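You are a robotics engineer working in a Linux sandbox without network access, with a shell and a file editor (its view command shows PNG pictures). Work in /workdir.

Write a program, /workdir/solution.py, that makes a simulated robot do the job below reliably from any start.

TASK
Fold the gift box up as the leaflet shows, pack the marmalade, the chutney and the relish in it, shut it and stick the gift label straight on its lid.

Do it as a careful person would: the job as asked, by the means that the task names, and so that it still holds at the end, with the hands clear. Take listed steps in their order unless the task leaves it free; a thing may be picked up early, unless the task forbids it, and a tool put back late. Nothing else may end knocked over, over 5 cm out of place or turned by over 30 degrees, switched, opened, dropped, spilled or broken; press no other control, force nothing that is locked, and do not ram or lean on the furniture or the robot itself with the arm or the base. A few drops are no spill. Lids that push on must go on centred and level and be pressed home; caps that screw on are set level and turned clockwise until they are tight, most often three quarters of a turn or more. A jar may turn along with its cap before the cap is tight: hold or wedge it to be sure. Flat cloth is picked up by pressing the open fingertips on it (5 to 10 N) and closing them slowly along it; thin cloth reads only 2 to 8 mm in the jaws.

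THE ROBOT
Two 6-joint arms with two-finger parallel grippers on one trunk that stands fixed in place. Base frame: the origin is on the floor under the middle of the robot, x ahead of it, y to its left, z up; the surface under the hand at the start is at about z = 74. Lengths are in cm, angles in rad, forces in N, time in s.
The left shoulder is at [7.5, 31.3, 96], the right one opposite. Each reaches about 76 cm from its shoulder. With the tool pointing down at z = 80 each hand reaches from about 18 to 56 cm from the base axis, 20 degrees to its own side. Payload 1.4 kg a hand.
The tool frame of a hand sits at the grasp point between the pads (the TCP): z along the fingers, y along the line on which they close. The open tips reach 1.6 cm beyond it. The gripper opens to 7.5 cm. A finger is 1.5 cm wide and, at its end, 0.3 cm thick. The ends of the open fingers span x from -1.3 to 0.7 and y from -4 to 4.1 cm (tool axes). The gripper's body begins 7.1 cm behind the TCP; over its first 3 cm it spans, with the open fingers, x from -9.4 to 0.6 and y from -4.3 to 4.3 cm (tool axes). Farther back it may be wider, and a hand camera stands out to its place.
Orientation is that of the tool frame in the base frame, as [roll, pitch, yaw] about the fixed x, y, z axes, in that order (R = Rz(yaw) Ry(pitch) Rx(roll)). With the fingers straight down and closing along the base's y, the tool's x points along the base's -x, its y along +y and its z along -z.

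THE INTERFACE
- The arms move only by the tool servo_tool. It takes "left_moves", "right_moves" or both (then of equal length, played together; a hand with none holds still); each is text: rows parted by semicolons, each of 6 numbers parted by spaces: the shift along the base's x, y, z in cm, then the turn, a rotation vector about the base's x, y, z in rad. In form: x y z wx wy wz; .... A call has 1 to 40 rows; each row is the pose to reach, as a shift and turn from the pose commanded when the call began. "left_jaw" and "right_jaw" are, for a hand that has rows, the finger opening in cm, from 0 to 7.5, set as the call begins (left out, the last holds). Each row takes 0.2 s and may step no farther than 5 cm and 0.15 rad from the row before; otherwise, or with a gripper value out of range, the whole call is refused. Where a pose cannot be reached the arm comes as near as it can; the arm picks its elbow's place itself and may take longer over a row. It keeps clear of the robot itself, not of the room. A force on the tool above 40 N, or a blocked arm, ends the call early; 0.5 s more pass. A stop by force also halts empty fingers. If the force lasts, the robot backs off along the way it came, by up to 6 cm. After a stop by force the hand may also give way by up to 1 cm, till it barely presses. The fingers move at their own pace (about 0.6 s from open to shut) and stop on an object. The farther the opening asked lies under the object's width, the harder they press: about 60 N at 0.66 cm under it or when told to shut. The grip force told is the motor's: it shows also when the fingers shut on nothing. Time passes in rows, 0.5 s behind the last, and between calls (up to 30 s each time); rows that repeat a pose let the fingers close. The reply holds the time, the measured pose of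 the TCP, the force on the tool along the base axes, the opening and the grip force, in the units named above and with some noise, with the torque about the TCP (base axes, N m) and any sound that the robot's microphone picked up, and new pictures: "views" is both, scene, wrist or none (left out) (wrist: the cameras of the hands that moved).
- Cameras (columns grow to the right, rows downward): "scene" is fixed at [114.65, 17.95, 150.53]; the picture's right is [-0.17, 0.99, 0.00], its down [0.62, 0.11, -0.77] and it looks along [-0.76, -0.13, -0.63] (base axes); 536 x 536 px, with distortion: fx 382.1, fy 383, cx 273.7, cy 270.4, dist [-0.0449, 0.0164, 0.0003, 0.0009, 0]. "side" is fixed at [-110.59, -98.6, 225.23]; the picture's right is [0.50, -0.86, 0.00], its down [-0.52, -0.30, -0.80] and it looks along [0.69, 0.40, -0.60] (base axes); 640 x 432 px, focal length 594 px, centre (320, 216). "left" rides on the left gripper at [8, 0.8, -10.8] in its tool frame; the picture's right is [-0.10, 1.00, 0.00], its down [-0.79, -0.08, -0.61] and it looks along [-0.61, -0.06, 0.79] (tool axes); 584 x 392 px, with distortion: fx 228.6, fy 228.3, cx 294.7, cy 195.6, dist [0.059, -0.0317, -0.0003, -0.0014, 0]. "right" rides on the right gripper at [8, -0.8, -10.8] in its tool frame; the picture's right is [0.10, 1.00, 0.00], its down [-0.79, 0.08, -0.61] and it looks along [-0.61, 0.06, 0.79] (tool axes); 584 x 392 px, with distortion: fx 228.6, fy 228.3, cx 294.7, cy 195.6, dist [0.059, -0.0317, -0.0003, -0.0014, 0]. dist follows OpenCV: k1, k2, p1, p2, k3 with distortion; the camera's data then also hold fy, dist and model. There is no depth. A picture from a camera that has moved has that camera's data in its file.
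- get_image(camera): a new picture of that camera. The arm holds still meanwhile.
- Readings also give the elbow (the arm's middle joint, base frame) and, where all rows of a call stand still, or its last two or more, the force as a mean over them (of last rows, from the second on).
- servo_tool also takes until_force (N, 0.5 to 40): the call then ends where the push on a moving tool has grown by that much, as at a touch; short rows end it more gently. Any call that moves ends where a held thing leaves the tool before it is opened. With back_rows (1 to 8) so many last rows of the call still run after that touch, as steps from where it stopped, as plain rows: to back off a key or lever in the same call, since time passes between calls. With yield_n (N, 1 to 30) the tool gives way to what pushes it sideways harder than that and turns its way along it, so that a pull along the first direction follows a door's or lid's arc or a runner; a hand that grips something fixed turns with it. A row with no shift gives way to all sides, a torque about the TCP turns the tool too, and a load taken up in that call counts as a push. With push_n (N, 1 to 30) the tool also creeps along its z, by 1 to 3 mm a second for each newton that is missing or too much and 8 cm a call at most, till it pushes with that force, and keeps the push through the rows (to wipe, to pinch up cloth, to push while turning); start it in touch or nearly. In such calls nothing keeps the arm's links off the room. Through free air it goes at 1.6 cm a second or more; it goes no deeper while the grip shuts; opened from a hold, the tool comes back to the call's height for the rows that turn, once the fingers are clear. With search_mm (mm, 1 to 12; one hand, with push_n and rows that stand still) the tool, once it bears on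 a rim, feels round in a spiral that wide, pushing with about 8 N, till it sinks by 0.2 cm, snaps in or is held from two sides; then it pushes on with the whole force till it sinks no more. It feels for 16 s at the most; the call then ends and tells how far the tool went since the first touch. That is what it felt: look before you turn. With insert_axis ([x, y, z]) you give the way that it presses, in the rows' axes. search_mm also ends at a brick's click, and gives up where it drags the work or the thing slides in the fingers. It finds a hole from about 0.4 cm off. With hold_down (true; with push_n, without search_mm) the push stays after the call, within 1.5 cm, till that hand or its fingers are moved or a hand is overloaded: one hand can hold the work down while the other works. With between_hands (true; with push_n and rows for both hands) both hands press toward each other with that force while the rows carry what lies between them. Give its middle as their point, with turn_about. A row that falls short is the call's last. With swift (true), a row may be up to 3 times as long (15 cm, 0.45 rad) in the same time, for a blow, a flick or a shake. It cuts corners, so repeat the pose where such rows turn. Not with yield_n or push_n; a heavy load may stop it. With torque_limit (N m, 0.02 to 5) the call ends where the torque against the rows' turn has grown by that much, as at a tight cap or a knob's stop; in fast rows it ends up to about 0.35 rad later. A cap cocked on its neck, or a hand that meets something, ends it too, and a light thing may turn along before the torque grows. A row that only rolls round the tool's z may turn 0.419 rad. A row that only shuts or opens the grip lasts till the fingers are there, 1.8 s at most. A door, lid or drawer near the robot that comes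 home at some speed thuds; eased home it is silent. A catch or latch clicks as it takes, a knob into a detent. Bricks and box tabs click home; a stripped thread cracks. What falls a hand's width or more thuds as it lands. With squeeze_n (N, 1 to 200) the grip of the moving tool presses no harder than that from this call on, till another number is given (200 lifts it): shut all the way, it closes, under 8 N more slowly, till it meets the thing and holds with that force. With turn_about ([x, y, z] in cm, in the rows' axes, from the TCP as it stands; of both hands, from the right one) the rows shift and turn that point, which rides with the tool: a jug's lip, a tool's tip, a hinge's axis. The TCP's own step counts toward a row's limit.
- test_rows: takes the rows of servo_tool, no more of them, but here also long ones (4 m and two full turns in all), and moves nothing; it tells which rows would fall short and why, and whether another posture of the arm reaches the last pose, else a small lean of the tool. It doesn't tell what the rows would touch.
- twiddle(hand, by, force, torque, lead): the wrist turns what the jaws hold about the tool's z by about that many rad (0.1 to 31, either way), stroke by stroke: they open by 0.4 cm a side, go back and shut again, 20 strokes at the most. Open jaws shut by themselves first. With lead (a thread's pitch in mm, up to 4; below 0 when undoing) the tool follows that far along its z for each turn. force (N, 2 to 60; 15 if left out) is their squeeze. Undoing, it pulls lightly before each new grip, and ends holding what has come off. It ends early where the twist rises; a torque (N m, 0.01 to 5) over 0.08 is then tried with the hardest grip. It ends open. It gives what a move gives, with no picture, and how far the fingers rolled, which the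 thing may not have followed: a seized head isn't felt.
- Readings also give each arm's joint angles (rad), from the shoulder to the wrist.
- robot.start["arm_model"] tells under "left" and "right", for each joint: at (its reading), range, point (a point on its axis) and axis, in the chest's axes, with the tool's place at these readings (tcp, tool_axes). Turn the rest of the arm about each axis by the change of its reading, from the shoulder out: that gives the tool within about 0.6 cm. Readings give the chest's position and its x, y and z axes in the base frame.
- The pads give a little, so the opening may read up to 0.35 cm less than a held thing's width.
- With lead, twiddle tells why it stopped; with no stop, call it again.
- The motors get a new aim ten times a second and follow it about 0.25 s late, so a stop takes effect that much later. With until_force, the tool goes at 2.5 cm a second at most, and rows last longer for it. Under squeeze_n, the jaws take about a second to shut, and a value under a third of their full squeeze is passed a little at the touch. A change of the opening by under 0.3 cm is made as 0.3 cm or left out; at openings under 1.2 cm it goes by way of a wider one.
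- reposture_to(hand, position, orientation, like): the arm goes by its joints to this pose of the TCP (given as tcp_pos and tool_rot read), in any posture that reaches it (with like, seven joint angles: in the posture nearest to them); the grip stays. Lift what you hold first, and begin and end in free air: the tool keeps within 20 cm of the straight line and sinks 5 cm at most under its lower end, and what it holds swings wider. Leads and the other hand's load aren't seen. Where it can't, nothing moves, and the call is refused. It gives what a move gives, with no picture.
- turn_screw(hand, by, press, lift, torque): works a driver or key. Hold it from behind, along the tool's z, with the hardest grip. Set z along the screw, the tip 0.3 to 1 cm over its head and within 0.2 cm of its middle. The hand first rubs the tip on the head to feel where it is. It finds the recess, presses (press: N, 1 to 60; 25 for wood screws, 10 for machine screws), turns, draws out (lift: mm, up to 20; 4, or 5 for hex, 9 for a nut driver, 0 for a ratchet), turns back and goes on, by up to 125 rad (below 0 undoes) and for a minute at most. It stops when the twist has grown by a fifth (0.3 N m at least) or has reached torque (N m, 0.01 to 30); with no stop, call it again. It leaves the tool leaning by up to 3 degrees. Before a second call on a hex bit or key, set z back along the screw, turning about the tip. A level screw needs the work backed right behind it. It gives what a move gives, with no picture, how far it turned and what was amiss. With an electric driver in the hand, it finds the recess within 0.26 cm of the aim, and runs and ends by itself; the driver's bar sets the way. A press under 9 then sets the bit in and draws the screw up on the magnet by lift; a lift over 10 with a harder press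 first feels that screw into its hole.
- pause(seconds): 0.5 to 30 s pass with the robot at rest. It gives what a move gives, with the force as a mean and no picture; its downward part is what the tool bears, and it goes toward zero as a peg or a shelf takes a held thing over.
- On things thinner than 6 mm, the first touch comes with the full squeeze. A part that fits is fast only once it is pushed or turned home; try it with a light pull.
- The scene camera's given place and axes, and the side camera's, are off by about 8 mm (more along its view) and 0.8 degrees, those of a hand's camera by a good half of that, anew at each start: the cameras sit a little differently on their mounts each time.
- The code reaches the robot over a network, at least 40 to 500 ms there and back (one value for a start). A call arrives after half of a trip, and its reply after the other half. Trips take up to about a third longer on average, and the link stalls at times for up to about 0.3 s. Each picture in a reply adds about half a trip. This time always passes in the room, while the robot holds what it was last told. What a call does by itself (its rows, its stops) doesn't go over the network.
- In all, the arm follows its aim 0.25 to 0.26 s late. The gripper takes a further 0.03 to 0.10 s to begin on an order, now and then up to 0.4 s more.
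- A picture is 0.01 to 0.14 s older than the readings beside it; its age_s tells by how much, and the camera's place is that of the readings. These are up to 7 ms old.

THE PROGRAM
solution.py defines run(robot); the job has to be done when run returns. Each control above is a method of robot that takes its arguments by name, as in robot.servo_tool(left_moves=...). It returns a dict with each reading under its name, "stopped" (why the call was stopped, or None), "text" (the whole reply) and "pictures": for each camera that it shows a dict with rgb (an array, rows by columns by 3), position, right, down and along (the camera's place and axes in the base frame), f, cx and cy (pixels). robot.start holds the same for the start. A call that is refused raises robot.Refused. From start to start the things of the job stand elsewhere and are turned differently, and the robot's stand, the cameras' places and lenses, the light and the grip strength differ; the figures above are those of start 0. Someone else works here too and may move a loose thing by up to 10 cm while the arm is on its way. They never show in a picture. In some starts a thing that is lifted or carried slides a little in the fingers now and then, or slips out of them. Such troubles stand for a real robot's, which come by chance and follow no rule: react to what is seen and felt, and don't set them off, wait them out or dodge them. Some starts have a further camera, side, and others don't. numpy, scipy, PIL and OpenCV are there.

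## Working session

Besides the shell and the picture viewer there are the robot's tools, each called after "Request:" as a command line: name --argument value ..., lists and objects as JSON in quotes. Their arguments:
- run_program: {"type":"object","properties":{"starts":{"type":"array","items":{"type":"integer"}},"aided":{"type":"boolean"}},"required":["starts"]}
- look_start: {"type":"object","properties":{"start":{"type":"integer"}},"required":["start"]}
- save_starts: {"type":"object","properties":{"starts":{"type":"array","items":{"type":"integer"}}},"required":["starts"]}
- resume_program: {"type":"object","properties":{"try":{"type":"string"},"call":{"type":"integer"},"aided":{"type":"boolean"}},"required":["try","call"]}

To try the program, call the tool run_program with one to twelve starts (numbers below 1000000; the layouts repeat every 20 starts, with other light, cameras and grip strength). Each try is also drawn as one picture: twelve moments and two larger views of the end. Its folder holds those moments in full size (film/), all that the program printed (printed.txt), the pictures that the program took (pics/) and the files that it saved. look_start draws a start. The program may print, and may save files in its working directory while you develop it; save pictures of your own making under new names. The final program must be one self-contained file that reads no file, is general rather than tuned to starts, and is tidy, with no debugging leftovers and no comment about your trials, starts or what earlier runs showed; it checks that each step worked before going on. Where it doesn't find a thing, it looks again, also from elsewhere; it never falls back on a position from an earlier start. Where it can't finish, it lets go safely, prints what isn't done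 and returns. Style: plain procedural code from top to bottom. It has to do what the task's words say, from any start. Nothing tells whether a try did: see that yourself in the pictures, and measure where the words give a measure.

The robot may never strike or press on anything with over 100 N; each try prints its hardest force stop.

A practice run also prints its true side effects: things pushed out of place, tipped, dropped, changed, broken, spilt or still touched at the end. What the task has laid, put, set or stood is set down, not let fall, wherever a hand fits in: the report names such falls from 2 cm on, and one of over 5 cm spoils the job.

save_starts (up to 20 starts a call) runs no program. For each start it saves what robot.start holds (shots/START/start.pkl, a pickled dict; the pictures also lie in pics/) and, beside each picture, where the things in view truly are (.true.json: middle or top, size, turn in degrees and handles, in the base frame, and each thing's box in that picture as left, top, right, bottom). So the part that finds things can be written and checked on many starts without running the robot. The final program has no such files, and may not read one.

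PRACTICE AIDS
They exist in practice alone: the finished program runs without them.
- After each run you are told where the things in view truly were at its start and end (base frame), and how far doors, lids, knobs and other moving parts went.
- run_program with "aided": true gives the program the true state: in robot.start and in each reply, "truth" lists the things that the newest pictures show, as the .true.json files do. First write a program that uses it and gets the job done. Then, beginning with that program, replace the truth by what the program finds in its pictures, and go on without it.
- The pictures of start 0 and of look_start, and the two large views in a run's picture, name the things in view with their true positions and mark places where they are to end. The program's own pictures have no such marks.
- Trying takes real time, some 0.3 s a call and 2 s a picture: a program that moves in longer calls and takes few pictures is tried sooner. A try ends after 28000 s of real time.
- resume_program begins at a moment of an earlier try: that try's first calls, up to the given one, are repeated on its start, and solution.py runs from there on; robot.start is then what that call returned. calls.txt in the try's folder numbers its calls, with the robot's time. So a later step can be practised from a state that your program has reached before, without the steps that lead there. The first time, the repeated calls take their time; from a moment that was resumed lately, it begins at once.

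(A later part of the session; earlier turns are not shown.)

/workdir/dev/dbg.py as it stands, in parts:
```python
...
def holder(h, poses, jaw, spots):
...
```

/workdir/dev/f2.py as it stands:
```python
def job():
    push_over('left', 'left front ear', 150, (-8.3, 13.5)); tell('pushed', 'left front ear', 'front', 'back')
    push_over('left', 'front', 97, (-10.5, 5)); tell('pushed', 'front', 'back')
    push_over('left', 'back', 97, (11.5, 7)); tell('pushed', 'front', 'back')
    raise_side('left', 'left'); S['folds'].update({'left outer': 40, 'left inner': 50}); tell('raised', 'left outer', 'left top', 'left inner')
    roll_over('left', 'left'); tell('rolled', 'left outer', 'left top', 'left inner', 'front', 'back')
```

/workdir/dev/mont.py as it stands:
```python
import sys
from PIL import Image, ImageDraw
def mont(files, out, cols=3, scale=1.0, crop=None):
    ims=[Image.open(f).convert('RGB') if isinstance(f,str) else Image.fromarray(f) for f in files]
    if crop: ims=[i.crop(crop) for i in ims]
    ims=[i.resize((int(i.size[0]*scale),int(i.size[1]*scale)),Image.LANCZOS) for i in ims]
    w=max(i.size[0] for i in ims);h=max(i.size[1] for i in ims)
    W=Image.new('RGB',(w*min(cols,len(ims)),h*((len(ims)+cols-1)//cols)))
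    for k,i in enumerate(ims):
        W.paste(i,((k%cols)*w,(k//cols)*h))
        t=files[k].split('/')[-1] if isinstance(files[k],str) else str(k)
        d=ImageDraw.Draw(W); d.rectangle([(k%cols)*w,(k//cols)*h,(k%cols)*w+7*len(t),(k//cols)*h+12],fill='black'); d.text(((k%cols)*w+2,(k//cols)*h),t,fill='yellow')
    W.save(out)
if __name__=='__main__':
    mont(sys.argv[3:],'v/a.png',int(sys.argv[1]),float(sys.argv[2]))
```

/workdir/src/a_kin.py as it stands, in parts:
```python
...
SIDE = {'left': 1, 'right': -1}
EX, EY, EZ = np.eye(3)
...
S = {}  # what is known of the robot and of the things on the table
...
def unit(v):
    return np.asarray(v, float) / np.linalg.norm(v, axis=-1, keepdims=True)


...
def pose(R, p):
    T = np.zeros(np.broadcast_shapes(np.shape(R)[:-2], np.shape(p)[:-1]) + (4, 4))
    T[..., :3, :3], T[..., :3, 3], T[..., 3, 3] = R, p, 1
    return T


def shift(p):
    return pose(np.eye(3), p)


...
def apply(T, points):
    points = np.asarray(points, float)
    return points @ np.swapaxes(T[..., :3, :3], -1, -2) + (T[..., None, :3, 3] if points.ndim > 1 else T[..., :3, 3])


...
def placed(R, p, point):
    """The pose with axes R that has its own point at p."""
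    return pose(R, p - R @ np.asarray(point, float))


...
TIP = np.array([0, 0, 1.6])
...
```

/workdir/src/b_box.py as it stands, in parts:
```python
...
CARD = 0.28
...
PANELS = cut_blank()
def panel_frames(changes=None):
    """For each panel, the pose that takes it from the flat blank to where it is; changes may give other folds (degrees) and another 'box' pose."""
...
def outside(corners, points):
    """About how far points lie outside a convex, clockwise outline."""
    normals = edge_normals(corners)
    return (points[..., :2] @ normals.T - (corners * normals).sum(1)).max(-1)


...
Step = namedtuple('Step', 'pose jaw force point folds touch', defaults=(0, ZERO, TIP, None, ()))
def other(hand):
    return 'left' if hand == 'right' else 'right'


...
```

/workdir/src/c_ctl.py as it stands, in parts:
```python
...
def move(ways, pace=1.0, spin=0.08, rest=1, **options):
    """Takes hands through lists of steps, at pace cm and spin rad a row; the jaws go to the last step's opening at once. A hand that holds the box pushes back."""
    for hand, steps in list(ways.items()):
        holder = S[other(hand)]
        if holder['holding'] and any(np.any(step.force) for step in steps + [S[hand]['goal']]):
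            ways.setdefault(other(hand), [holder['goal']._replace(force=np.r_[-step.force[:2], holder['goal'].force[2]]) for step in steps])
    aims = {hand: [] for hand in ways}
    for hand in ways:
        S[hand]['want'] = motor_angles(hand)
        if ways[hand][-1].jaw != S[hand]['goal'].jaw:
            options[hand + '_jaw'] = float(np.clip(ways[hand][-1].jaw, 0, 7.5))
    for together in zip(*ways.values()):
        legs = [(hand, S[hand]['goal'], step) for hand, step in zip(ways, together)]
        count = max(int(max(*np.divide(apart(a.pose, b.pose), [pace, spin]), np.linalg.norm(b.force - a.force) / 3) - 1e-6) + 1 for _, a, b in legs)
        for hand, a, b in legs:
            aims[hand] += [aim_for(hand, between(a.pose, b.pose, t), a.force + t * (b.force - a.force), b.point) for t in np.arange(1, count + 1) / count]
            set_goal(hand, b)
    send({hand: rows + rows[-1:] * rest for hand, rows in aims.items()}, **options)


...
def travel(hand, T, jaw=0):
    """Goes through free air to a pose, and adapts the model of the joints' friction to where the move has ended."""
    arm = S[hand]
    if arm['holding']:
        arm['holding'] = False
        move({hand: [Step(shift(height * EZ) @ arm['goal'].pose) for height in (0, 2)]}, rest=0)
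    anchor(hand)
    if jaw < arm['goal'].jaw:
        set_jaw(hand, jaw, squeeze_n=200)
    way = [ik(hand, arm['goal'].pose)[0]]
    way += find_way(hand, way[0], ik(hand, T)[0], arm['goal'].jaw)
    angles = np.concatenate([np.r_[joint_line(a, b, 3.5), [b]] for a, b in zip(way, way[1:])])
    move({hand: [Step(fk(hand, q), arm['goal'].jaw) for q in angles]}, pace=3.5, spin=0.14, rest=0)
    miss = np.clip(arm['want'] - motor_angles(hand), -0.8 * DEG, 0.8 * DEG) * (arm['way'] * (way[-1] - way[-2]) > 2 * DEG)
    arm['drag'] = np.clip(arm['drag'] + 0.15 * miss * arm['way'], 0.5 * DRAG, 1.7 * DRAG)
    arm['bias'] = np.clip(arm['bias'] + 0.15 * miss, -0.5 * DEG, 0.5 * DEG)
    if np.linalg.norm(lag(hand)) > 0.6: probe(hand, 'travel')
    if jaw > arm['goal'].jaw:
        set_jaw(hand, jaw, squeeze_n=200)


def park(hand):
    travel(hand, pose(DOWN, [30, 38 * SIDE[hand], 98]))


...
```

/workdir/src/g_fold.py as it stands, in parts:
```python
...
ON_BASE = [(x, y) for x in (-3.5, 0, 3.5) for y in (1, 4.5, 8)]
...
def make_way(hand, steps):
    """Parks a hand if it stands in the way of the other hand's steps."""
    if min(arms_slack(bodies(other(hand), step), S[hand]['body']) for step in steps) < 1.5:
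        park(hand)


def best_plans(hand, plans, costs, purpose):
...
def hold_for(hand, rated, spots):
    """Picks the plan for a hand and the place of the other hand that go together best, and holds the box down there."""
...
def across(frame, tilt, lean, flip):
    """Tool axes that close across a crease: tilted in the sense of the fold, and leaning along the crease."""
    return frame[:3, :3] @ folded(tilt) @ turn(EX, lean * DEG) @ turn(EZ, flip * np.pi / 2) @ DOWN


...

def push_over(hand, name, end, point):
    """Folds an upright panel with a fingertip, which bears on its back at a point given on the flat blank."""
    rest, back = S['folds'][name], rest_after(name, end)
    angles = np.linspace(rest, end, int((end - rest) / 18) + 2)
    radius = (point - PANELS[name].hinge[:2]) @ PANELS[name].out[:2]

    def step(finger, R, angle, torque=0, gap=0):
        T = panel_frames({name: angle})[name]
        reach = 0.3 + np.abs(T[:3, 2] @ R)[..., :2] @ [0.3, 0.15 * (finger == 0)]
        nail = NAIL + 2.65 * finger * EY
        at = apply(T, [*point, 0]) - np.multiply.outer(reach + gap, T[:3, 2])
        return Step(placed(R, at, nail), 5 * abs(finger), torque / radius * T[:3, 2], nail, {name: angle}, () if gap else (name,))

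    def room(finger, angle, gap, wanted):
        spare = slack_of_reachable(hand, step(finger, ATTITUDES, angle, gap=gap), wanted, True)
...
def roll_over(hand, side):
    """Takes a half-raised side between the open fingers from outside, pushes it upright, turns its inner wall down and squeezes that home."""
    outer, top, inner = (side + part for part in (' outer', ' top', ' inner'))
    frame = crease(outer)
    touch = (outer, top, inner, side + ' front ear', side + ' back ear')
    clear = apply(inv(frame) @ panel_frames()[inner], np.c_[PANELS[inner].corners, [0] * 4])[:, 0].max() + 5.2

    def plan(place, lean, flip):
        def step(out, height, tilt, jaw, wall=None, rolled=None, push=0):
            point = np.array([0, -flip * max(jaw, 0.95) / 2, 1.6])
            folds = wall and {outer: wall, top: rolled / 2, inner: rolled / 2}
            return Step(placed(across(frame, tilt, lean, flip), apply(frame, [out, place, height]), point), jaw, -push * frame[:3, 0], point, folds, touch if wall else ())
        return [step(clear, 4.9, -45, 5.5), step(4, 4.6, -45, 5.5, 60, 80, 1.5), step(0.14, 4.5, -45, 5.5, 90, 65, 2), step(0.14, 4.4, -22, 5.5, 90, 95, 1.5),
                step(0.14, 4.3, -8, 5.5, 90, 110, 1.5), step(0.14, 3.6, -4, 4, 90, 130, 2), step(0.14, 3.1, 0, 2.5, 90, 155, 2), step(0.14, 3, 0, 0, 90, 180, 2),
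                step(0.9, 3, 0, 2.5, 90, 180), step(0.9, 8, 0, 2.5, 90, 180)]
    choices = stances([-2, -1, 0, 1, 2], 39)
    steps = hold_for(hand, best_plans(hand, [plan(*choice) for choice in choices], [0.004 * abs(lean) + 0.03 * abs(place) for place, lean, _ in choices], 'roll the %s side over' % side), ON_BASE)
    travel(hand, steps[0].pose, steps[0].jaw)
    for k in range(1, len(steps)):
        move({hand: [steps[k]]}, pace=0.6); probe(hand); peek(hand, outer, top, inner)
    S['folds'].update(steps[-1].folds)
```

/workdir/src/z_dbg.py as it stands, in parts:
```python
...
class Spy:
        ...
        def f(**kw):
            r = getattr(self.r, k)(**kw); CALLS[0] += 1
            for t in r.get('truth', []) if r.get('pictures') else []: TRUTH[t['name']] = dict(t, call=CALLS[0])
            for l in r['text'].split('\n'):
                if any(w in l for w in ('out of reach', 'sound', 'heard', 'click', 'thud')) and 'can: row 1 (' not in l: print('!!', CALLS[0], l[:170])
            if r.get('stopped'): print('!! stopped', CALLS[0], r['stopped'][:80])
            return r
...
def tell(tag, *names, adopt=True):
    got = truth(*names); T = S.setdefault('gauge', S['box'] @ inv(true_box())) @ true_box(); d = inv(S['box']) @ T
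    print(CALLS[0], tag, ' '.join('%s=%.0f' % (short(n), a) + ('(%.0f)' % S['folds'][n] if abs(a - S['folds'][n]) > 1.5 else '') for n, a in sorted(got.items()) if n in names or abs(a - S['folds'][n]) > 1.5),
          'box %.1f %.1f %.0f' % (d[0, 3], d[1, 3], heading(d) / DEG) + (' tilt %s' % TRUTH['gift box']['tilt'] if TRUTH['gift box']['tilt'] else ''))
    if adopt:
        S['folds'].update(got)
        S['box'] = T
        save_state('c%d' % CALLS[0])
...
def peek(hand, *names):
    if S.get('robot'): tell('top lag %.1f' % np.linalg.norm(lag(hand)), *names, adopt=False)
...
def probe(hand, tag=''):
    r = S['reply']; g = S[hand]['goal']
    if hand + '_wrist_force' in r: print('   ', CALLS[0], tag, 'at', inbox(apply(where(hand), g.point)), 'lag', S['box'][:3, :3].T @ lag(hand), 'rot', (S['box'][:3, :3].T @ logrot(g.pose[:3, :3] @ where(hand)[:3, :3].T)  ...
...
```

```bash
cd /workdir; python3 - <<'E'
p='src/g_fold.py'; s=open(p).read()
s=s.replace("def push_over(hand, name, end, point):","def push_over(hand, name, end, point):").replace("""    radius = (point - PANELS[name].hinge[:2]) @ PANELS[name].out[:2]
""","""    radius = (point - PANELS[name].hinge[:2]) @ PANELS[name].out[:2]
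    touched = min(PANELS, key=lambda panel: outside(PANELS[panel].corners, np.array(point)))
""").replace("T = panel_frames({name: angle})[name]\n        reach","T = panel_frames({name: angle})[touched]\n        reach").replace("() if gap else (name,))","() if gap else (touched,))")
open(p,'w').write(s)
E
sed -i 's/(11.5, 7)/(18.5, 12.5)/' dev/f2.py; time ./go dev/f2.py 054_start9/c219 off | tail -n +5
```

```text
  push 0 l 0.75 (14.1 12.3 9.8 z-1-8-4 x-8-1+4) (7.7 12.3 12.8 z-1-8-4 x-8-1+4) (4.1 12.3 12.8 z-1-8-4 x-8-1+4)
  hold r 0.59 (0.1 -13.0 0.4 z+5-0-8 x+1+9+0) (11.1 12.3 11.7 z-1-8-4 x-8-1+4)
  raise the left inner l -9.00 (2.5 21.5 1.0 z+5-1-7 x-8-1-5) (2.5 16.4 4.4 z+5+0-8 x-8-0-5) (2.5 14.9 9.4 z+5-0-8 x-8-0-5)
    step 15 (0.5 7.5 10.3 z+5+5-5 x-8+3-3) limit[1.  1.1 0.9 1.5 2.4 1. ]#0 -0.88
    step 15 (0.5 7.5 10.3 z+5+5-5 x-8+3-3) limit[1.  1.1 0.9 1.5 2.4 1. ]#0 -0.88
    step 15 (0.5 7.5 10.3 z+5+5-5 x-8+3-3) limit[1.  1.1 0.9 1.5 2.4 1. ]#0 -0.88
45 the left hand has no room to raise the left inner
  raise the left inner l 0.79 (2.5 21.5 1.0 z+5-1-7 x-8-1-5) (2.5 16.4 4.4 z+5+0-8 x-8-0-5) (2.5 14.9 9.4 z+5-0-8 x-8-0-5)
  hold r -0.13 (0.0 -7.9 0.4 z+1+5-8 x-5-6-4) (0.6 21.5 0.9 z+3-1-8 x-8-0-3)
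  grip 0
  roll the left side over l 0.88 (-0.0 11.9 6.7 z-0-6-6 x-9-0+0) (-0.0 8.0 3.9 z-0-1-9 x-9-0+0) (-0.0 9.5 3.1 z+0+0-9 x-9-0+0)
  hold r -0.13 (0.0 -7.9 0.4 z+1+5-8 x-5-6-4) (-0.0 11.9 6.7 z-0-6-6 x-9-0+0)
real	0m36.835s
user	0m36.038s
sys	0m2.199s
```

Request:
resume_program --try "054_start9" --call 219 --aided true

```text
start 9: the program ran to its end; ended at 772 s after 85 calls; force stops 0; side effects: jam box is still touched; jam box left side is still touched; jam box left inner is still touched; picture: runs/055_start9/film.png
truly, at the start (base frame, cm): gift box middle [35.3, 2.1, 74.1], turned -79.0 degrees; marmalade middle [43.5, 27.5, 76.7], turned 24.0 degrees; gift box inside top [35.7, 2.2, 74.3], turned -79.0 degrees; chutney middle [39.0, 34.4, 76.7], turned 33.0 degrees; relish middle [34.5, 41.2, 76.7], turned 42.0 degrees; gift label middle [41.8, -32.0, 81.5], turned -110.0 degrees; gift box front wall middle [26.6, 0.3, 74.1], turned to 0.0 degrees (shut 90.0, open 0.0); gift box right front ear middle [29.1, -11.4, 74.1], turned to -0.0 degrees (shut 90.0, open 0.0); gift box right outer wall middle [37.9, -10.8, 74.1], turned to -0.0 degrees (shut 90.0, open 0.0); gift box left front ear middle [24.3, 12.1, 74.1], turned to -0.0 degrees (shut 90.0, open 0.0); gift box right wall top middle [38.6, -14.3, 74.1], turned to 0.0 degrees (shut 90.0, open 0.0); gift box left inner wall middle [31.3, 21.9, 74.1], turned to 0.0 degrees (shut 90.0, open 0.0); gift box left outer wall middle [32.7, 14.9, 74.1], turned to -0.0 degrees (shut 90.0, open 0.0); gift box back wall middle [44.0, 3.8, 74.1], turned to -0.0 degrees (shut 90.0, open 0.0); gift box left wall top middle [32.0, 18.4, 74.1], turned to 0.0 degrees (shut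 90.0, open 0.0); gift box right inner wall middle [39.3, -17.7, 74.1], turned to 0.0 degrees (shut 90.0, open 0.0)
truly, at the end (base frame, cm): gift box middle [38.5, -2.5, 75.5], turned -84.0 degrees; marmalade middle [43.5, 27.5, 76.7], turned 24.0 degrees; gift box inside top [38.9, -2.4, 75.7], turned -84.0 degrees; chutney middle [39.0, 34.4, 76.7], turned 33.0 degrees; relish middle [34.5, 41.2, 76.7], turned 42.0 degrees; gift label middle [41.8, -32.0, 81.5], turned -110.0 degrees; gift box left wall top middle [37.6, 6.2, 83.6], turned to 25.5 degrees (shut 90.0, open 0.0); gift box left inner wall middle [37.8, 4.3, 81.2], turned to 113.8 degrees (shut 90.0, open 0.0); gift box left outer wall middle [37.5, 6.8, 80.1], turned to 89.5 degrees (shut 90.0, open 0.0); gift box right outer wall middle [39.9, -15.4, 74.1], turned to 8.0 degrees (shut 90.0, open 0.0); gift box right front ear middle [35.3, -13.4, 77.8], turned to 75.6 degrees (shut 90.0, open 0.0); gift box left front ear middle [33.3, 5.9, 80.6], turned to 89.3 degrees (shut 90.0, open 0.0); gift box left back ear middle [42.3, 6.9, 80.7], turned to 89.4 degrees (shut 90.0, open 0.0); gift box right back ear middle [44.4, -12.4, 77.9], turned to 76.7 degrees (shut 90.0, open 0.0); gift box right wall top middle [40.3, -19.0, 74.2], turned to 0.4 degrees (shut 90.0, open 0.0); gift box front wall middle [31.9, -3.6, 78.5], turned to 71.0 degrees (shut 90.0, open 0.0)
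truly, parts that move: gift box front wall turns from 90 (shut) to 0 (open) degrees: 0 at the start, 0 to 138 on the way, 71 at the end; gift box right front ear turns from 90 (shut) to 0 (open) degrees: -0 at the start, -5.8 to 144.3 on the way, 75.6 at the end; gift box right outer wall turns from 90 (shut) to 0 (open) degrees: -0 at the start, -0.1 to 8 on the way, 8 at the end; gift box left front ear turns from 90 (shut) to 0 (open) degrees: -0 at the start, -5.8 to 152.5 on the way, 89.3 at the end; gift box right wall top turns from 90 (shut) to 0 (open) degrees: 0 at the start, -1.3 to 3.5 on the way, 0.4 at the end; gift box left inner wall turns from 90 (shut) to 0 (open) degrees: 0 at the start, -0.1 to 121.3 on the way, 113.8 at the end; gift box left outer wall turns from 90 (shut) to 0 (open) degrees: -0 at the start, -0.1 to 94.8 on the way, 89.5 at the end; gift box back wall turns from 90 (shut) to 0 (open) degrees: -0 at the start, -0 to 111.4 on the way, 67.4 at the end
229 top lag 0.0 lfe=152(33) box 0.1 -0.1 0
231 pushed back=49 front=63 lfe=80 box 0.1 -0.1 0
240 top lag 0.2 front=92(63) box 0.0 0.0 0
242 pushed back=49 front=74(63) lid=5(6) box 0.0 0.0 -0
256 top lag 0.3 lw=7(0) lid=10(5) box 0.1 0.1 -0
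261 pushed front=74 lid=6(5) box 0.1 0.1 -0
  raise the left inner l -9.00
  tight: step 15 of 20 limit[0.9 1.1 0.8 1.5 2.5 0.9]#0 -1.07
45 the left hand has no room to raise the left inner
  hold r -0.27
  grip 0.2
276 raised front=73(74) li=49 lo=37(40) lt=0 box 0.1 0.1 0
  hold r -0.26
    280  at [-0.02 13.44  5.17] lag [ 0.02  0.38 -0.43] rot [1. 0. 0.] F [-4.  3.  2.] gap 5.52 0.2
281 top lag 0.6 lbe=81(78) lfe=83(80) li=70(49) lo=72(37) lt=4(0) box 0.0 0.0 -0
    282  at [0.15 9.91 4.88] lag [-0.15  0.05 -0.24] rot [ 1.  0. -0.] F [-5.  5.  4.] gap 5.52 0.9
283 top lag 0.3 lbe=94(78) lfe=95(80) li=68(49) lo=92(37) lt=3(0) box 0.0 0.0 -0
    284  at [ 0.07 10.01  4.6 ] lag [-0.07 -0.05 -0.06] rot [-1. -0. -1.] F [-6.  4.  0.] gap 5.5 1.3
285 top lag 0.1 lbe=91(78) lfe=91(80) li=97(49) lo=90(37) lt=7(0) box 0.0 0.0 0
    286  at [0.13 9.69 4.63] lag [-0.13  0.27 -0.19] rot [1. 0. 0.] F [-5.  5.  1.] gap 5.48 0.8
287 top lag 0.4 lbe=101(78) lfe=105(80) li=102(49) lo=95(37) lt=8(0) box 0.0 0.0 0
!! stopped 288 stopped in row 3 (left hand): the held thing left the tool; the commanded pose i
    291  at [0.12 9.92 4.59] lag [-0.12  0.04 -0.85] rot [ 1. -0. -0.] F [-4.  6.  4.] gap 3.9 1.7
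292 top lag 0.9 front=70(73) lbe=92(78) lfe=92(80) li=121(49) lo=91(37) lt=7(0) box 0.0 0.0 0
    293  at [0.15 9.73 4.53] lag [-0.15  0.23 -1.29] rot [ 1. -0.  0.] F [-4.  8.  6.] gap 3.08 52.0
294 top lag 1.3 front=70(73) lbe=90(78) lfe=90(80) li=119(49) lo=90(37) lt=20(0) box 0.0 0.0 0
    295  at [0.18 9.02 4.67] lag [-0.18  0.94 -1.53] rot [ 3. -0.  0.] F [2. 0. 5.] gap 2.92 54.3
296 top lag 1.8 front=71(73) lbe=89(78) lfe=89(80) li=116(49) lo=90(37) lt=24(0) box 0.0 0.0 0
    297  at [0.22 9.87 4.57] lag [-0.22  0.85 -1.43] rot [3. 0. 0.] F [ 2.  0. 11.] gap 2.92 37.0
298 top lag 1.7 front=71(73) lbe=89(78) lfe=89(80) li=115(49) lo=90(37) lt=25(0) box 0.0 0.0 0
    299  at [0.21 9.47 7.39] lag [-0.21  1.25  0.75] rot [2. 0. 0.] F [ 0. -1. -6.] gap 2.72 25.5
300 top lag 1.5 front=71(73) lbe=89(78) lfe=89(80) li=114(49) lo=90(37) lt=26(0) ro=8(0) box -0.0 -0.1 0 tilt 8
304 rolled front=71(73) lbe=89(78) lfe=89(80) li=114(90) lo=90 lt=26(90) ro=8(0) box -0.0 -0.1 0 tilt 8
```

```bash
cd /workdir
cat >> src/g_fold.py <<'E'

def pull_walls_up(hand):
    """Sets a fingertip on the top edge of each ear of the hand's side and draws the two together, which holds the front and back walls upright."""
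    ears = (hand + ' front ear', hand + ' back ear')

    def plan(lean, flip, tilt):
        def step(part, force, height=0):
            folds = {name: S['folds'][name] + min(rate * part, 1) * (92 - S['folds'][name]) for names, rate in [(('front', 'back'), 1), (ears, 2)] for name in names}
            frames = panel_frames(folds)
            a, b = (apply(frames[ear], [x, 14.0 * SIDE[hand], CARD / 2]) for ear, x in zip(ears, (-10.66, 10.66)))
            x = unit(a - b)
            y = unit(np.cross(EZ, x))
            R = across(pose(np.array([x, y, np.cross(x, y)]).T, a), -tilt * part ** 2, lean, flip)
            return Step(placed(R, (a + b) / 2 + height * EZ, TIP), np.linalg.norm(a - b) - 0.3, -force * EZ, TIP, folds, ears)
        return [step(0, 0, 2.5), step(0, 0), step(0, 4)] + [step(part, 5) for part in (0.25, 0.5, 0.75, 1)] + [step(1, 10)]
    choices = [(lean, flip, tilt) for lean in range(-30, 31, 10) for flip in (1, -1) for tilt in (0, 6, 12, 18)]
    steps = best_plans(hand, [plan(*choice) for choice in choices], [0.01 * abs(lean) + 0.01 * tilt for lean, _, tilt in choices], 'hold the walls up')[0][0]
    make_way(other(hand), steps)
    travel(hand, steps[0].pose, steps[0].jaw)
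    for s in steps[1:]:
        move({hand: [s]}, pace=0.4); probe(hand); peek(hand, 'front', 'back')
    S['folds'].update(steps[-1].folds)
    S[hand]['holding'] = True

E
python3 - <<'E'
p='src/g_fold.py'; s=open(p).read()
s=s.replace("""    steps = hold_for(hand, best_plans(hand, [plan(*choice) for choice in choices], [0.004 * abs(lean) + 0.03 * abs(place) for place, lean, _ in choices], 'roll the %s side over' % side), ON_BASE)
""","""    rated = best_plans(hand, [plan(*choice) for choice in choices], [0.004 * abs(lean) + 0.03 * abs(place) for place, lean, _ in choices], 'roll the %s side over' % side)
    steps = hold_for(hand, rated, ON_BASE) if S['folds'][other(side) + ' top'] > 45 else rated[0][0]
""")
s=s.replace("step(0.9, 3, 0, 2.5, 90, 180), step(0.9, 8, 0, 2.5, 90, 180)]","step(1.2, 3, 0, 5, 90, 180), step(1.2, 9, 0, 5, 90, 180)]")
s=s.replace("move({hand: [steps[k]]}, pace=0.6); probe(hand); peek(hand, outer, top, inner)","move({hand: [steps[k]]}, pace=0.6)\n        if k > 3: probe(hand); peek(hand, outer, top, inner)")
open(p,'w').write(s)
p='src/c_ctl.py'; s=open(p).read()
s=s.replace("[Step(shift(height * EZ) @ arm['goal'].pose) for height in (0, 2)]","[Step(shift(height * EZ) @ arm['goal'].pose, arm['goal'].jaw) for height in (0, 3)]")
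open(p,'w').write(s)
E
cat > dev/f2.py <<'E'
def job():
    S['folds']['back'] = 69
    pull_walls_up('right'); tell('pulled', 'front', 'back')
    roll_over('left', 'left'); tell('rolled', 'left outer', 'left top', 'left inner', 'front', 'back')
    park('right'); tell('parked', 'front', 'back')
E
time ./go dev/f2.py 055_start9/c276 off
```

```text
  hold the walls up r 1.59 (0.2 -10.6 6.3 z+0+2-9 x-0+9+2) (0.1 -9.3 5.8 z+1+2-9 x-0+9+2) (0.0 -9.3 5.4 z+2+2-9 x-0+9+2)
  roll the left side over l 0.12 (-1.0 11.9 6.7 z+6-5-5 x-7-4-4) (-1.0 8.0 3.9 z+6-0-7 x-7-0-6) (-1.0 9.5 3.1 z+6+0-7 x-7-0-6)
real	0m2.319s
user	0m2.128s
sys	0m0.257s
```

Request:
resume_program --try "055_start9" --call 276 --aided true

```text
start 9: the program ran to its end; ended at 798 s after 67 calls; force stops 0; side effects: none; picture: runs/056_start9/film.png
truly, at the start (base frame, cm): gift box middle [35.3, 2.1, 74.1], turned -79.0 degrees; marmalade middle [43.5, 27.5, 76.7], turned 24.0 degrees; gift box inside top [35.7, 2.2, 74.3], turned -79.0 degrees; chutney middle [39.0, 34.4, 76.7], turned 33.0 degrees; relish middle [34.5, 41.2, 76.7], turned 42.0 degrees; gift label middle [41.8, -32.0, 81.5], turned -110.0 degrees; gift box front wall middle [26.6, 0.3, 74.1], turned to 0.0 degrees (shut 90.0, open 0.0); gift box right front ear middle [29.1, -11.4, 74.1], turned to -0.0 degrees (shut 90.0, open 0.0); gift box right outer wall middle [37.9, -10.8, 74.1], turned to -0.0 degrees (shut 90.0, open 0.0); gift box left front ear middle [24.3, 12.1, 74.1], turned to -0.0 degrees (shut 90.0, open 0.0); gift box right wall top middle [38.6, -14.3, 74.1], turned to 0.0 degrees (shut 90.0, open 0.0); gift box left inner wall middle [31.3, 21.9, 74.1], turned to 0.0 degrees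 (shut 90.0, open 0.0); gift box left outer wall middle [32.7, 14.9, 74.1], turned to -0.0 degrees (shut 90.0, open 0.0); gift box back wall middle [44.0, 3.8, 74.1], turned to -0.0 degrees (shut 90.0, open 0.0); gift box left wall top middle [32.0, 18.4, 74.1], turned to 0.0 degrees (shut 90.0, open 0.0); gift box right inner wall middle [39.3, -17.7, 74.1], turned to 0.0 degrees (shut 90.0, open 0.0)
truly, at the end (base frame, cm): gift box middle [35.8, -14.0, 74.1], turned -95.0 degrees; marmalade middle [43.5, 27.5, 76.7], turned 24.0 degrees; gift box inside top [36.2, -14.0, 74.3], turned -95.0 degrees; chutney middle [39.0, 34.4, 76.7], turned 33.0 degrees; relish middle [34.5, 41.2, 76.7], turned 42.0 degrees; gift label middle [41.8, -32.0, 81.5], turned -110.0 degrees; gift box left inner wall middle [37.2, 1.2, 81.6], turned to 58.0 degrees (shut 90.0, open 0.0); gift box left wall top middle [37.2, 1.3, 78.2], turned to 1.5 degrees (shut 90.0, open 0.0); gift box left outer wall middle [37.0, -1.6, 76.1], turned to 36.5 degrees (shut 90.0, open 0.0); gift box left front ear middle [32.4, -3.7, 77.9], turned to 80.0 degrees (shut 90.0, open 0.0); gift box left back ear middle [41.6, -4.1, 77.9], turned to 68.0 degrees (shut 90.0, open 0.0); gift box left lid wing middle [46.9, -3.9, 85.3], turned to 1.3 degrees (shut 90.0, open 0.0); gift box right lid wing middle [44.9, -26.0, 85.3], turned to 0.0 degrees (shut 90.0, open 0.0); gift box front wall middle [29.1, -13.4, 77.2], turned to 69.9 degrees (shut 90.0, open 0.0); gift box right inner wall middle [34.0, -34.0, 75.0], turned to 15.9 degrees (shut 90.0, open 0.0); gift box back wall middle [42.8, -14.7, 77.1], turned to 65.7 degrees (shut 90.0, open 0.0)
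truly, parts that move: gift box front wall turns from 90 (shut) to 0 (open) degrees: 0 at the start, 0 to 92.5 on the way, 69.9 at the end; gift box right front ear turns from 90 (shut) to 0 (open) degrees: -0 at the start, -0 to 82.3 on the way, 59.4 at the end; gift box right outer wall turns from 90 (shut) to 0 (open) degrees: -0 at the start, -0 to 0.1 on the way, 0 at the end; gift box left front ear turns from 90 (shut) to 0 (open) degrees: -0 at the start, -0 to 152.5 on the way, 80 at the end; gift box right wall top turns from 90 (shut) to 0 (open) degrees: 0 at the start, 0 to 0.4 on the way, 0.3 at the end; gift box left inner wall turns from 90 (shut) to 0 (open) degrees: 0 at the start, 0 to 106.4 on the way, 58 at the end; gift box left outer wall turns from 90 (shut) to 0 (open) degrees: -0 at the start, -0 to 53.1 on the way, 36.5 at the end; gift box back wall turns from 90 (shut) to 0 (open) degrees: -0 at the start, -0 to 69.5 on the way, 65.7 at the end
    281  at [  0.19 -10.46   6.65] lag [ 0.01 -0.11 -0.34] rot [-0.  0. -0.] F [0. 1. 4.] gap 5.96 0.0
285 top lag 0.4  box 0.0 0.1 -0
    286  at [  0.11 -10.66   6.51] lag [ 0.09  0.09 -0.21] rot [ 0.  0. -0.] F [ 0. -0.  8.] gap 5.94 0.1
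290 top lag 0.2  box 0.0 0.1 -0
    291  at [  0.25 -10.43   6.38] lag [-0.1   0.47 -0.31] rot [0. 0. 1.] F [ 4. -3.  9.] gap 4.6 0.2
295 top lag 0.6  box 0.0 0.1 -0
    296  at [ 0.41 -9.89  6.32] lag [-0.32  0.56 -0.56] rot [1. 1. 1.] F [ 3. -2.  8.] gap 3.56 0.0
300 top lag 0.9 rbe=82(77) rfe=82(76) box 0.0 0.1 -0
    301  at [ -0.47 -10.23   4.62] lag [0.51 0.9  0.78] rot [ 2. -1.  1.] F [ 4. -1.  2.] gap 2.56 0.1
305 top lag 1.3  box -0.4 0.1 -2
    306  at [ -1.75 -10.42   3.43] lag [1.75 1.09 1.56] rot [ 3. -4.  1.] F [ 4.  1. -1.] gap 1.62 0.0
310 top lag 2.6 rfe=67(76) box -1.1 0.4 -6
    311  at [ -4.01 -11.37   1.81] lag [4.01 2.04 3.18] rot [ 6. -8.  0.] F [-0. -1.  2.] gap 1.62 0.1
315 top lag 5.5 rbe=74(77) rfe=43(76) box -1.3 0.6 -9
319 pulled rbe=74(92) rfe=43(92) box -1.3 0.6 -9
  roll the left side over l 0.12
    326  at [0.3  7.84 6.24] lag [-1.3   2.12 -1.8 ] rot [5. 4. 1.] F [-5.  5.  6.] gap 5.52 0.0
327 top lag 3.1 back=64(92) front=70(92) li=106(49) lo=46(36) lt=8(0) rfe=59(43) box -0.1 -9.1 -2
    328  at [-0.39  8.73  4.39] lag [-0.61  1.23 -0.65] rot [2. 2. 1.] F [-3.  4.  2.] gap 4.0 0.1
329 top lag 1.5 back=66(92) front=70(92) lbe=68(78) li=70(49) lo=32(36) lt=2(0) lid=5(6) rfe=59(43) box -0.7 -12.0 -2
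    330  at [-0.56  8.51  3.82] lag [-0.44  1.45 -0.58] rot [3. 1. 1.] F [-3.  3.  2.] gap 2.52 0.0
331 top lag 1.6 back=66(92) front=70(92) lbe=68(78) li=61(49) lo=33(36) lt=2 lid=5(6) rfe=59(43) box -0.7 -12.0 -2
    332  at [-0.81  8.38  3.45] lag [-0.19  1.58 -0.31] rot [3. 0. 1.] F [ 2. -4. -2.] gap 0.0 44.8
333 top lag 1.6 back=66(92) front=70(92) lbe=68(78) li=58(49) lo=33(36) lt=2 lid=5(6) rfe=59(43) box -0.7 -12.0 -2
    334  at [-0.86 10.86  3.24] lag [-0.14  0.16 -0.1 ] rot [0. 0. 0.] F [-3.  4.  1.] gap 4.96 0.1
335 top lag 0.2 back=66(92) front=70(92) lbe=68(78) li=59(49) lo=36 lt=2 rfe=59(43) box -0.7 -12.1 -2
    336  at [-0.86 11.01  9.13] lag [-0.14  0.01  0.01] rot [ 0.  0. -0.] F [ 1.  1. -2.] gap 4.96 0.1
337 top lag 0.1 back=66(92) front=70(92) lbe=68(78) li=58(49) lo=36 lt=2 rfe=59(43) box -0.7 -12.1 -2
338 rolled back=66(92) front=70(92) lbe=68(78) li=58(90) lo=36(90) lt=2(90) rfe=59(43) box -0.7 -12.1 -2
343 parked back=66 front=70 box 0.0 0.0 0
```

```bash
cd /workdir; python3 - <<'E'
exec(open('dev/o.py').read())
fs=sorted(glob.glob('runs/056_start9/pics/*right.png')); print([f[-13:-10] for f in fs])
mont(fs[:6],'v/a.png',3,1.6,(130,40,460,330))
E
```

```text
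['338', '343', '348', '353', '358', '363', '368', '372']
```

View /workdir/v/a.png

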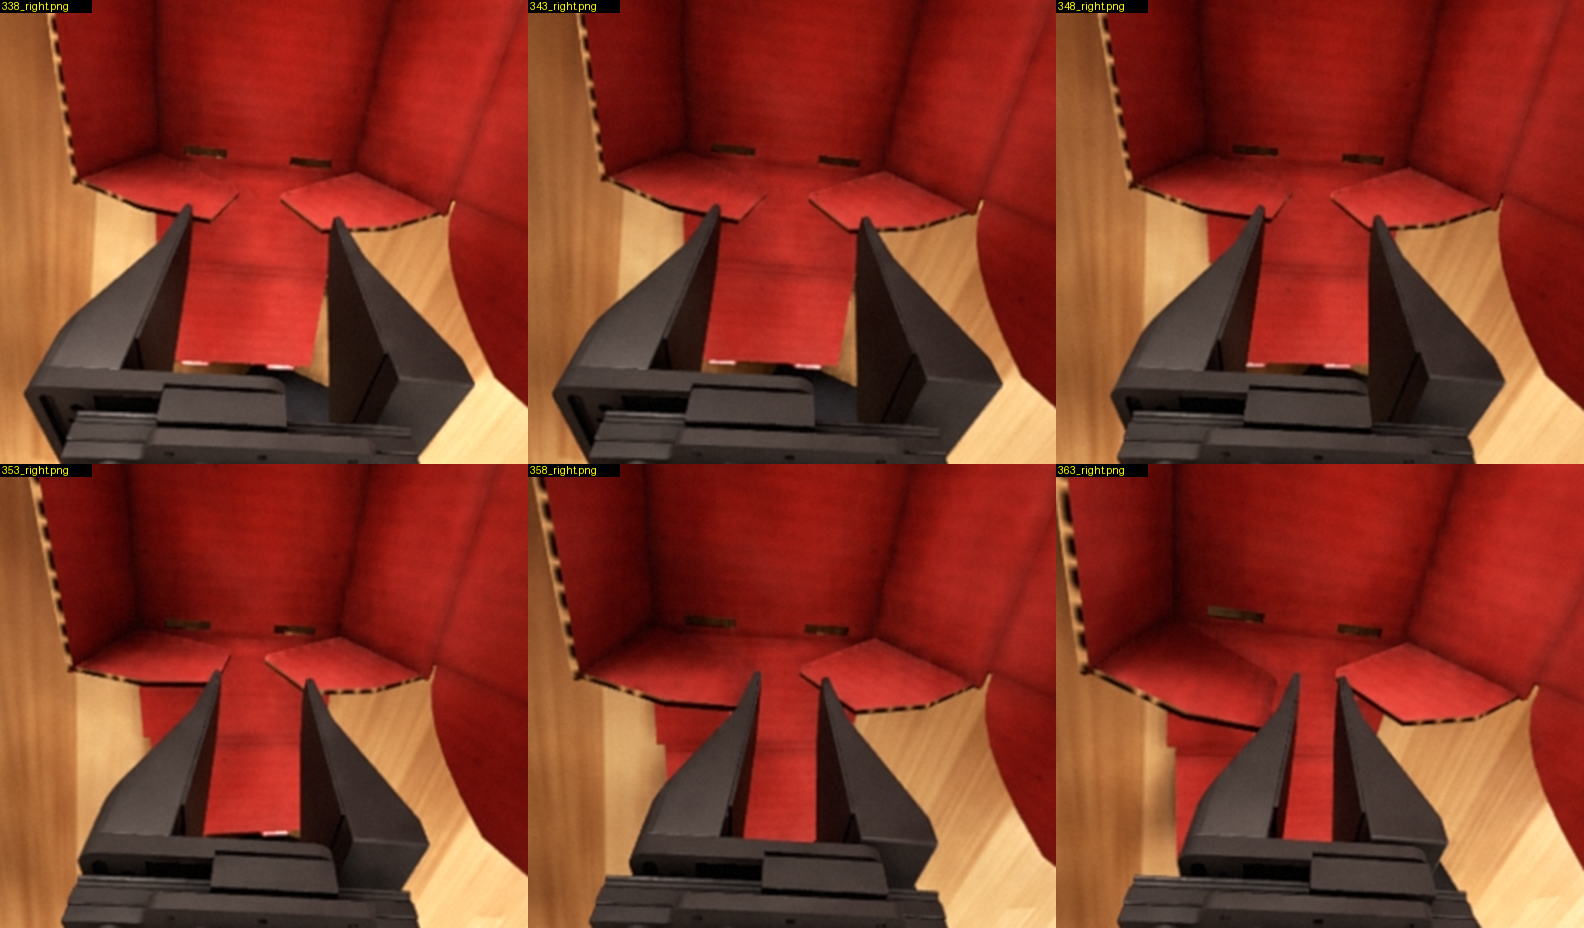

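```bash
cd /workdir; python3 - <<'E'
p='src/g_fold.py'; s=open(p).read()
s=s.replace("[x, 14.0 * SIDE[hand], CARD / 2]) for ear, x in zip(ears, (-10.66, 10.66)))","[x, 13.5 * SIDE[hand], CARD / 2]) for ear, x in zip(ears, (-10.96, 10.96)))")
s=s.replace("step(0, 4)] + [step(part, 5) for part in (0.25, 0.5, 0.75, 1)] + [step(1, 10)]","step(0, 8)] + [step(part, 8) for part in np.linspace(0.1, 1, 10)]")
s=s.replace("move({hand: [s]}, pace=0.4); probe(hand); peek(hand, 'front', 'back')","move({hand: [s]}, pace=0.4, squeeze_n=4); probe(hand)")
open(p,'w').write(s)
E
cat > dev/f2.py <<'E'
def job():
    S['folds']['back'] = 69
    pull_walls_up('right'); park('left'); tell('pulled', 'front', 'back')
E
time ./go dev/f2.py 055_start9/c276 off
```

```text
  hold the walls up r 1.52 (0.2 -10.4 6.4 z+0+2-9 x-0+9+2) (0.1 -9.6 6.1 z+1+2-9 x-0+9+2) (0.0 -9.4 5.6 z+2+2-9 x-0+9+2)
real	0m1.728s
user	0m1.706s
sys	0m0.186s
```

Request:
resume_program --try "055_start9" --call 276 --aided true

```text
start 9: the program ran to its end; ended at 770 s after 20 calls; force stops 0; side effects: jam box right front ear is still touched; jam box right back ear is still touched; picture: runs/057_start9/film.png
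truly, at the start (base frame, cm): gift box middle [35.3, 2.1, 74.1], turned -79.0 degrees; marmalade middle [43.5, 27.5, 76.7], turned 24.0 degrees; gift box inside top [35.7, 2.2, 74.3], turned -79.0 degrees; chutney middle [39.0, 34.4, 76.7], turned 33.0 degrees; relish middle [34.5, 41.2, 76.7], turned 42.0 degrees; gift label middle [41.8, -32.0, 81.5], turned -110.0 degrees; gift box front wall middle [26.6, 0.3, 74.1], turned to 0.0 degrees (shut 90.0, open 0.0); gift box right front ear middle [29.1, -11.4, 74.1], turned to -0.0 degrees (shut 90.0, open 0.0); gift box right outer wall middle [37.9, -10.8, 74.1], turned to -0.0 degrees (shut 90.0, open 0.0); gift box left front ear middle [24.3, 12.1, 74.1], turned to -0.0 degrees (shut 90.0, open 0.0); gift box right wall top middle [38.6, -14.3, 74.1], turned to 0.0 degrees (shut 90.0, open 0.0); gift box left inner wall middle [31.3, 21.9, 74.1], turned to 0.0 degrees (shut 90.0, open 0.0); gift box left outer wall middle [32.7, 14.9, 74.1], turned to -0.0 degrees (shut 90.0, open 0.0); gift box back wall middle [44.0, 3.8, 74.1], turned to -0.0 degrees (shut 90.0, open 0.0); gift box left wall top middle [32.0, 18.4, 74.1], turned to 0.0 degrees (shut 90.0, open 0.0); gift box right inner wall middle [39.3, -17.7, 74.1], turned to 0.0 degrees (shut 90.0, open 0.0)
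truly, at the end (base frame, cm): gift box middle [38.5, -2.3, 74.1], turned -84.0 degrees; marmalade middle [43.5, 27.5, 76.7], turned 24.0 degrees; gift box inside top [38.9, -2.3, 74.3], turned -84.0 degrees; chutney middle [39.0, 34.4, 76.7], turned 33.0 degrees; relish middle [34.5, 41.2, 76.7], turned 42.0 degrees; gift label middle [41.8, -32.0, 81.5], turned -110.0 degrees; gift box right back ear middle [43.1, -11.2, 77.6], turned to 93.1 degrees (shut 90.0, open 0.0); gift box right front ear middle [36.4, -11.6, 77.2], turned to 102.7 degrees (shut 90.0, open 0.0); gift box right outer wall middle [39.9, -15.4, 74.2], turned to 0.1 degrees (shut 90.0, open 0.0); gift box right lid wing middle [46.6, -12.6, 86.1], turned to 0.0 degrees (shut 90.0, open 0.0); gift box right wall top middle [40.3, -18.9, 74.2], turned to 0.4 degrees (shut 90.0, open 0.0); gift box front wall middle [33.0, -3.0, 77.4], turned to 91.7 degrees (shut 90.0, open 0.0); gift box back wall middle [44.6, -1.7, 77.4], turned to 81.9 degrees (shut 90.0, open 0.0); gift box right inner wall middle [40.7, -22.3, 75.1], turned to 15.9 degrees (shut 90.0, open 0.0); gift box lid middle [45.4, -1.6, 86.1], turned to 4.0 degrees (shut 90.0, open 0.0); gift box tuck flap middle [46.4, -1.5, 94.4], turned to -7.8 degrees (shut 90.0, open 0.0)
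truly, parts that move: gift box front wall turns from 90 (shut) to 0 (open) degrees: 0 at the start, 0 to 91.7 on the way, 91.7 at the end; gift box right front ear turns from 90 (shut) to 0 (open) degrees: -0 at the start, -0 to 102.7 on the way, 102.7 at the end; gift box right outer wall turns from 90 (shut) to 0 (open) degrees: -0 at the start, -0 to 0.1 on the way, 0.1 at the end; gift box left front ear turns from 90 (shut) to 0 (open) degrees: -0 at the start, -0 to 81.5 on the way, 80.9 at the end; gift box right wall top turns from 90 (shut) to 0 (open) degrees: 0 at the start, 0 to 0.4 on the way, 0.4 at the end; gift box left inner wall turns from 90 (shut) to 0 (open) degrees: 0 at the start, 0 to 48.7 on the way, 48.7 at the end; gift box left outer wall turns from 90 (shut) to 0 (open) degrees: -0 at the start, -0 to 36.7 on the way, 36.5 at the end; gift box back wall turns from 90 (shut) to 0 (open) degrees: -0 at the start, -0 to 81.9 on the way, 81.9 at the end
    281  at [  0.17 -10.31   6.75] lag [ 0.04 -0.14 -0.32] rot [-1. -0.  0.] F [0. 1. 4.] gap 7.08 0.0
    282  at [  0.04 -10.53   6.56] lag [ 0.17  0.08 -0.14] rot [ 0. -0. -0.] F [-0. -0. 11.] gap 7.08 0.2
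    283  at [  0.06 -10.33   6.47] lag [ 0.13  0.1  -0.11] rot [ 0. -0. -0.] F [ 1. -1. 14.] gap 6.42 0.1
    284  at [  0.07 -10.36   6.42] lag [ 0.09  0.35 -0.13] rot [ 0. -1. -0.] F [ 0. -3. 15.] gap 6.08 0.0
    285  at [  0.17 -10.35   6.22] lag [-0.02  0.56 -0.02] rot [ 0. -1.  0.] F [ 1. -4. 15.] gap 5.4 0.0
    286  at [  0.29 -10.16   6.23] lag [-0.17  0.59 -0.13] rot [ 0. -1.  1.] F [ 2. -4. 14.] gap 5.02 0.1
    287  at [  0.42 -10.12   6.13] lag [-0.32  0.77 -0.15] rot [ 0. -0.  1.] F [ 1. -5. 15.] gap 4.68 0.1
    288  at [  0.49 -10.     6.04] lag [-0.41  0.65 -0.18] rot [0. 0. 1.] F [ 2. -4. 15.] gap 4.32 0.0
    289  at [ 0.46 -9.81  5.84] lag [-0.4   0.46 -0.1 ] rot [0. 0. 1.] F [ 1. -3. 15.] gap 3.64 0.1
    290  at [ 0.56 -9.27  5.8 ] lag [-0.52 -0.08 -0.2 ] rot [-1.  1. -0.] F [ 1. -2. 15.] gap 3.28 0.0
    291  at [ 0.45 -9.17  5.62] lag [-0.43 -0.18 -0.16] rot [-1.  1. -0.] F [ 1. -2. 13.] gap 2.96 0.0
    292  at [ 0.36 -8.98  5.43] lag [-0.36 -0.37 -0.13] rot [-1.  1. -1.] F [ 2. -2. 11.] gap 2.6 0.1
296 pulled back=82(92) front=92 lid=4(6) rfe=103(92) box 0.0 0.1 -0
```

```bash
cd /workdir; python3 - <<'E'
p='src/c_ctl.py'; s=open(p).read()
s=s.replace("if holder['holding'] and any(","if holder['holding'] and not holder['goal'].jaw and any(")
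open(p,'w').write(s)
E
cat > dev/f2.py <<'E'
def job():
    g = S['right']['goal']
    for j in (2.2, 1.8, 1.4):
        move({'right': [g._replace(jaw=j, force=-(10 if j > 1.5 else 14) * EZ, pose=shift(-0.3 * S['box'][:3, 1] - .3 * EZ) @ g.pose)]}); probe('right')
    tell('more', 'front', 'back')
    roll_over('left', 'left'); tell('rolled', 'left outer', 'left top', 'left inner', 'front', 'back')
    park('right'); tell('parked', 'front', 'back')
E
time ./go dev/f2.py 057_start9/c296 off
```

```text
  roll the left side over l 0.88 (-1.0 11.9 6.7 z+4-6-6 x-8-3-3) (-1.0 8.0 3.9 z+4-1-8 x-8-0-4) (-1.0 9.5 3.1 z+4+0-8 x-8-0-4)
real	0m1.373s
user	0m1.498s
sys	0m0.151s
```

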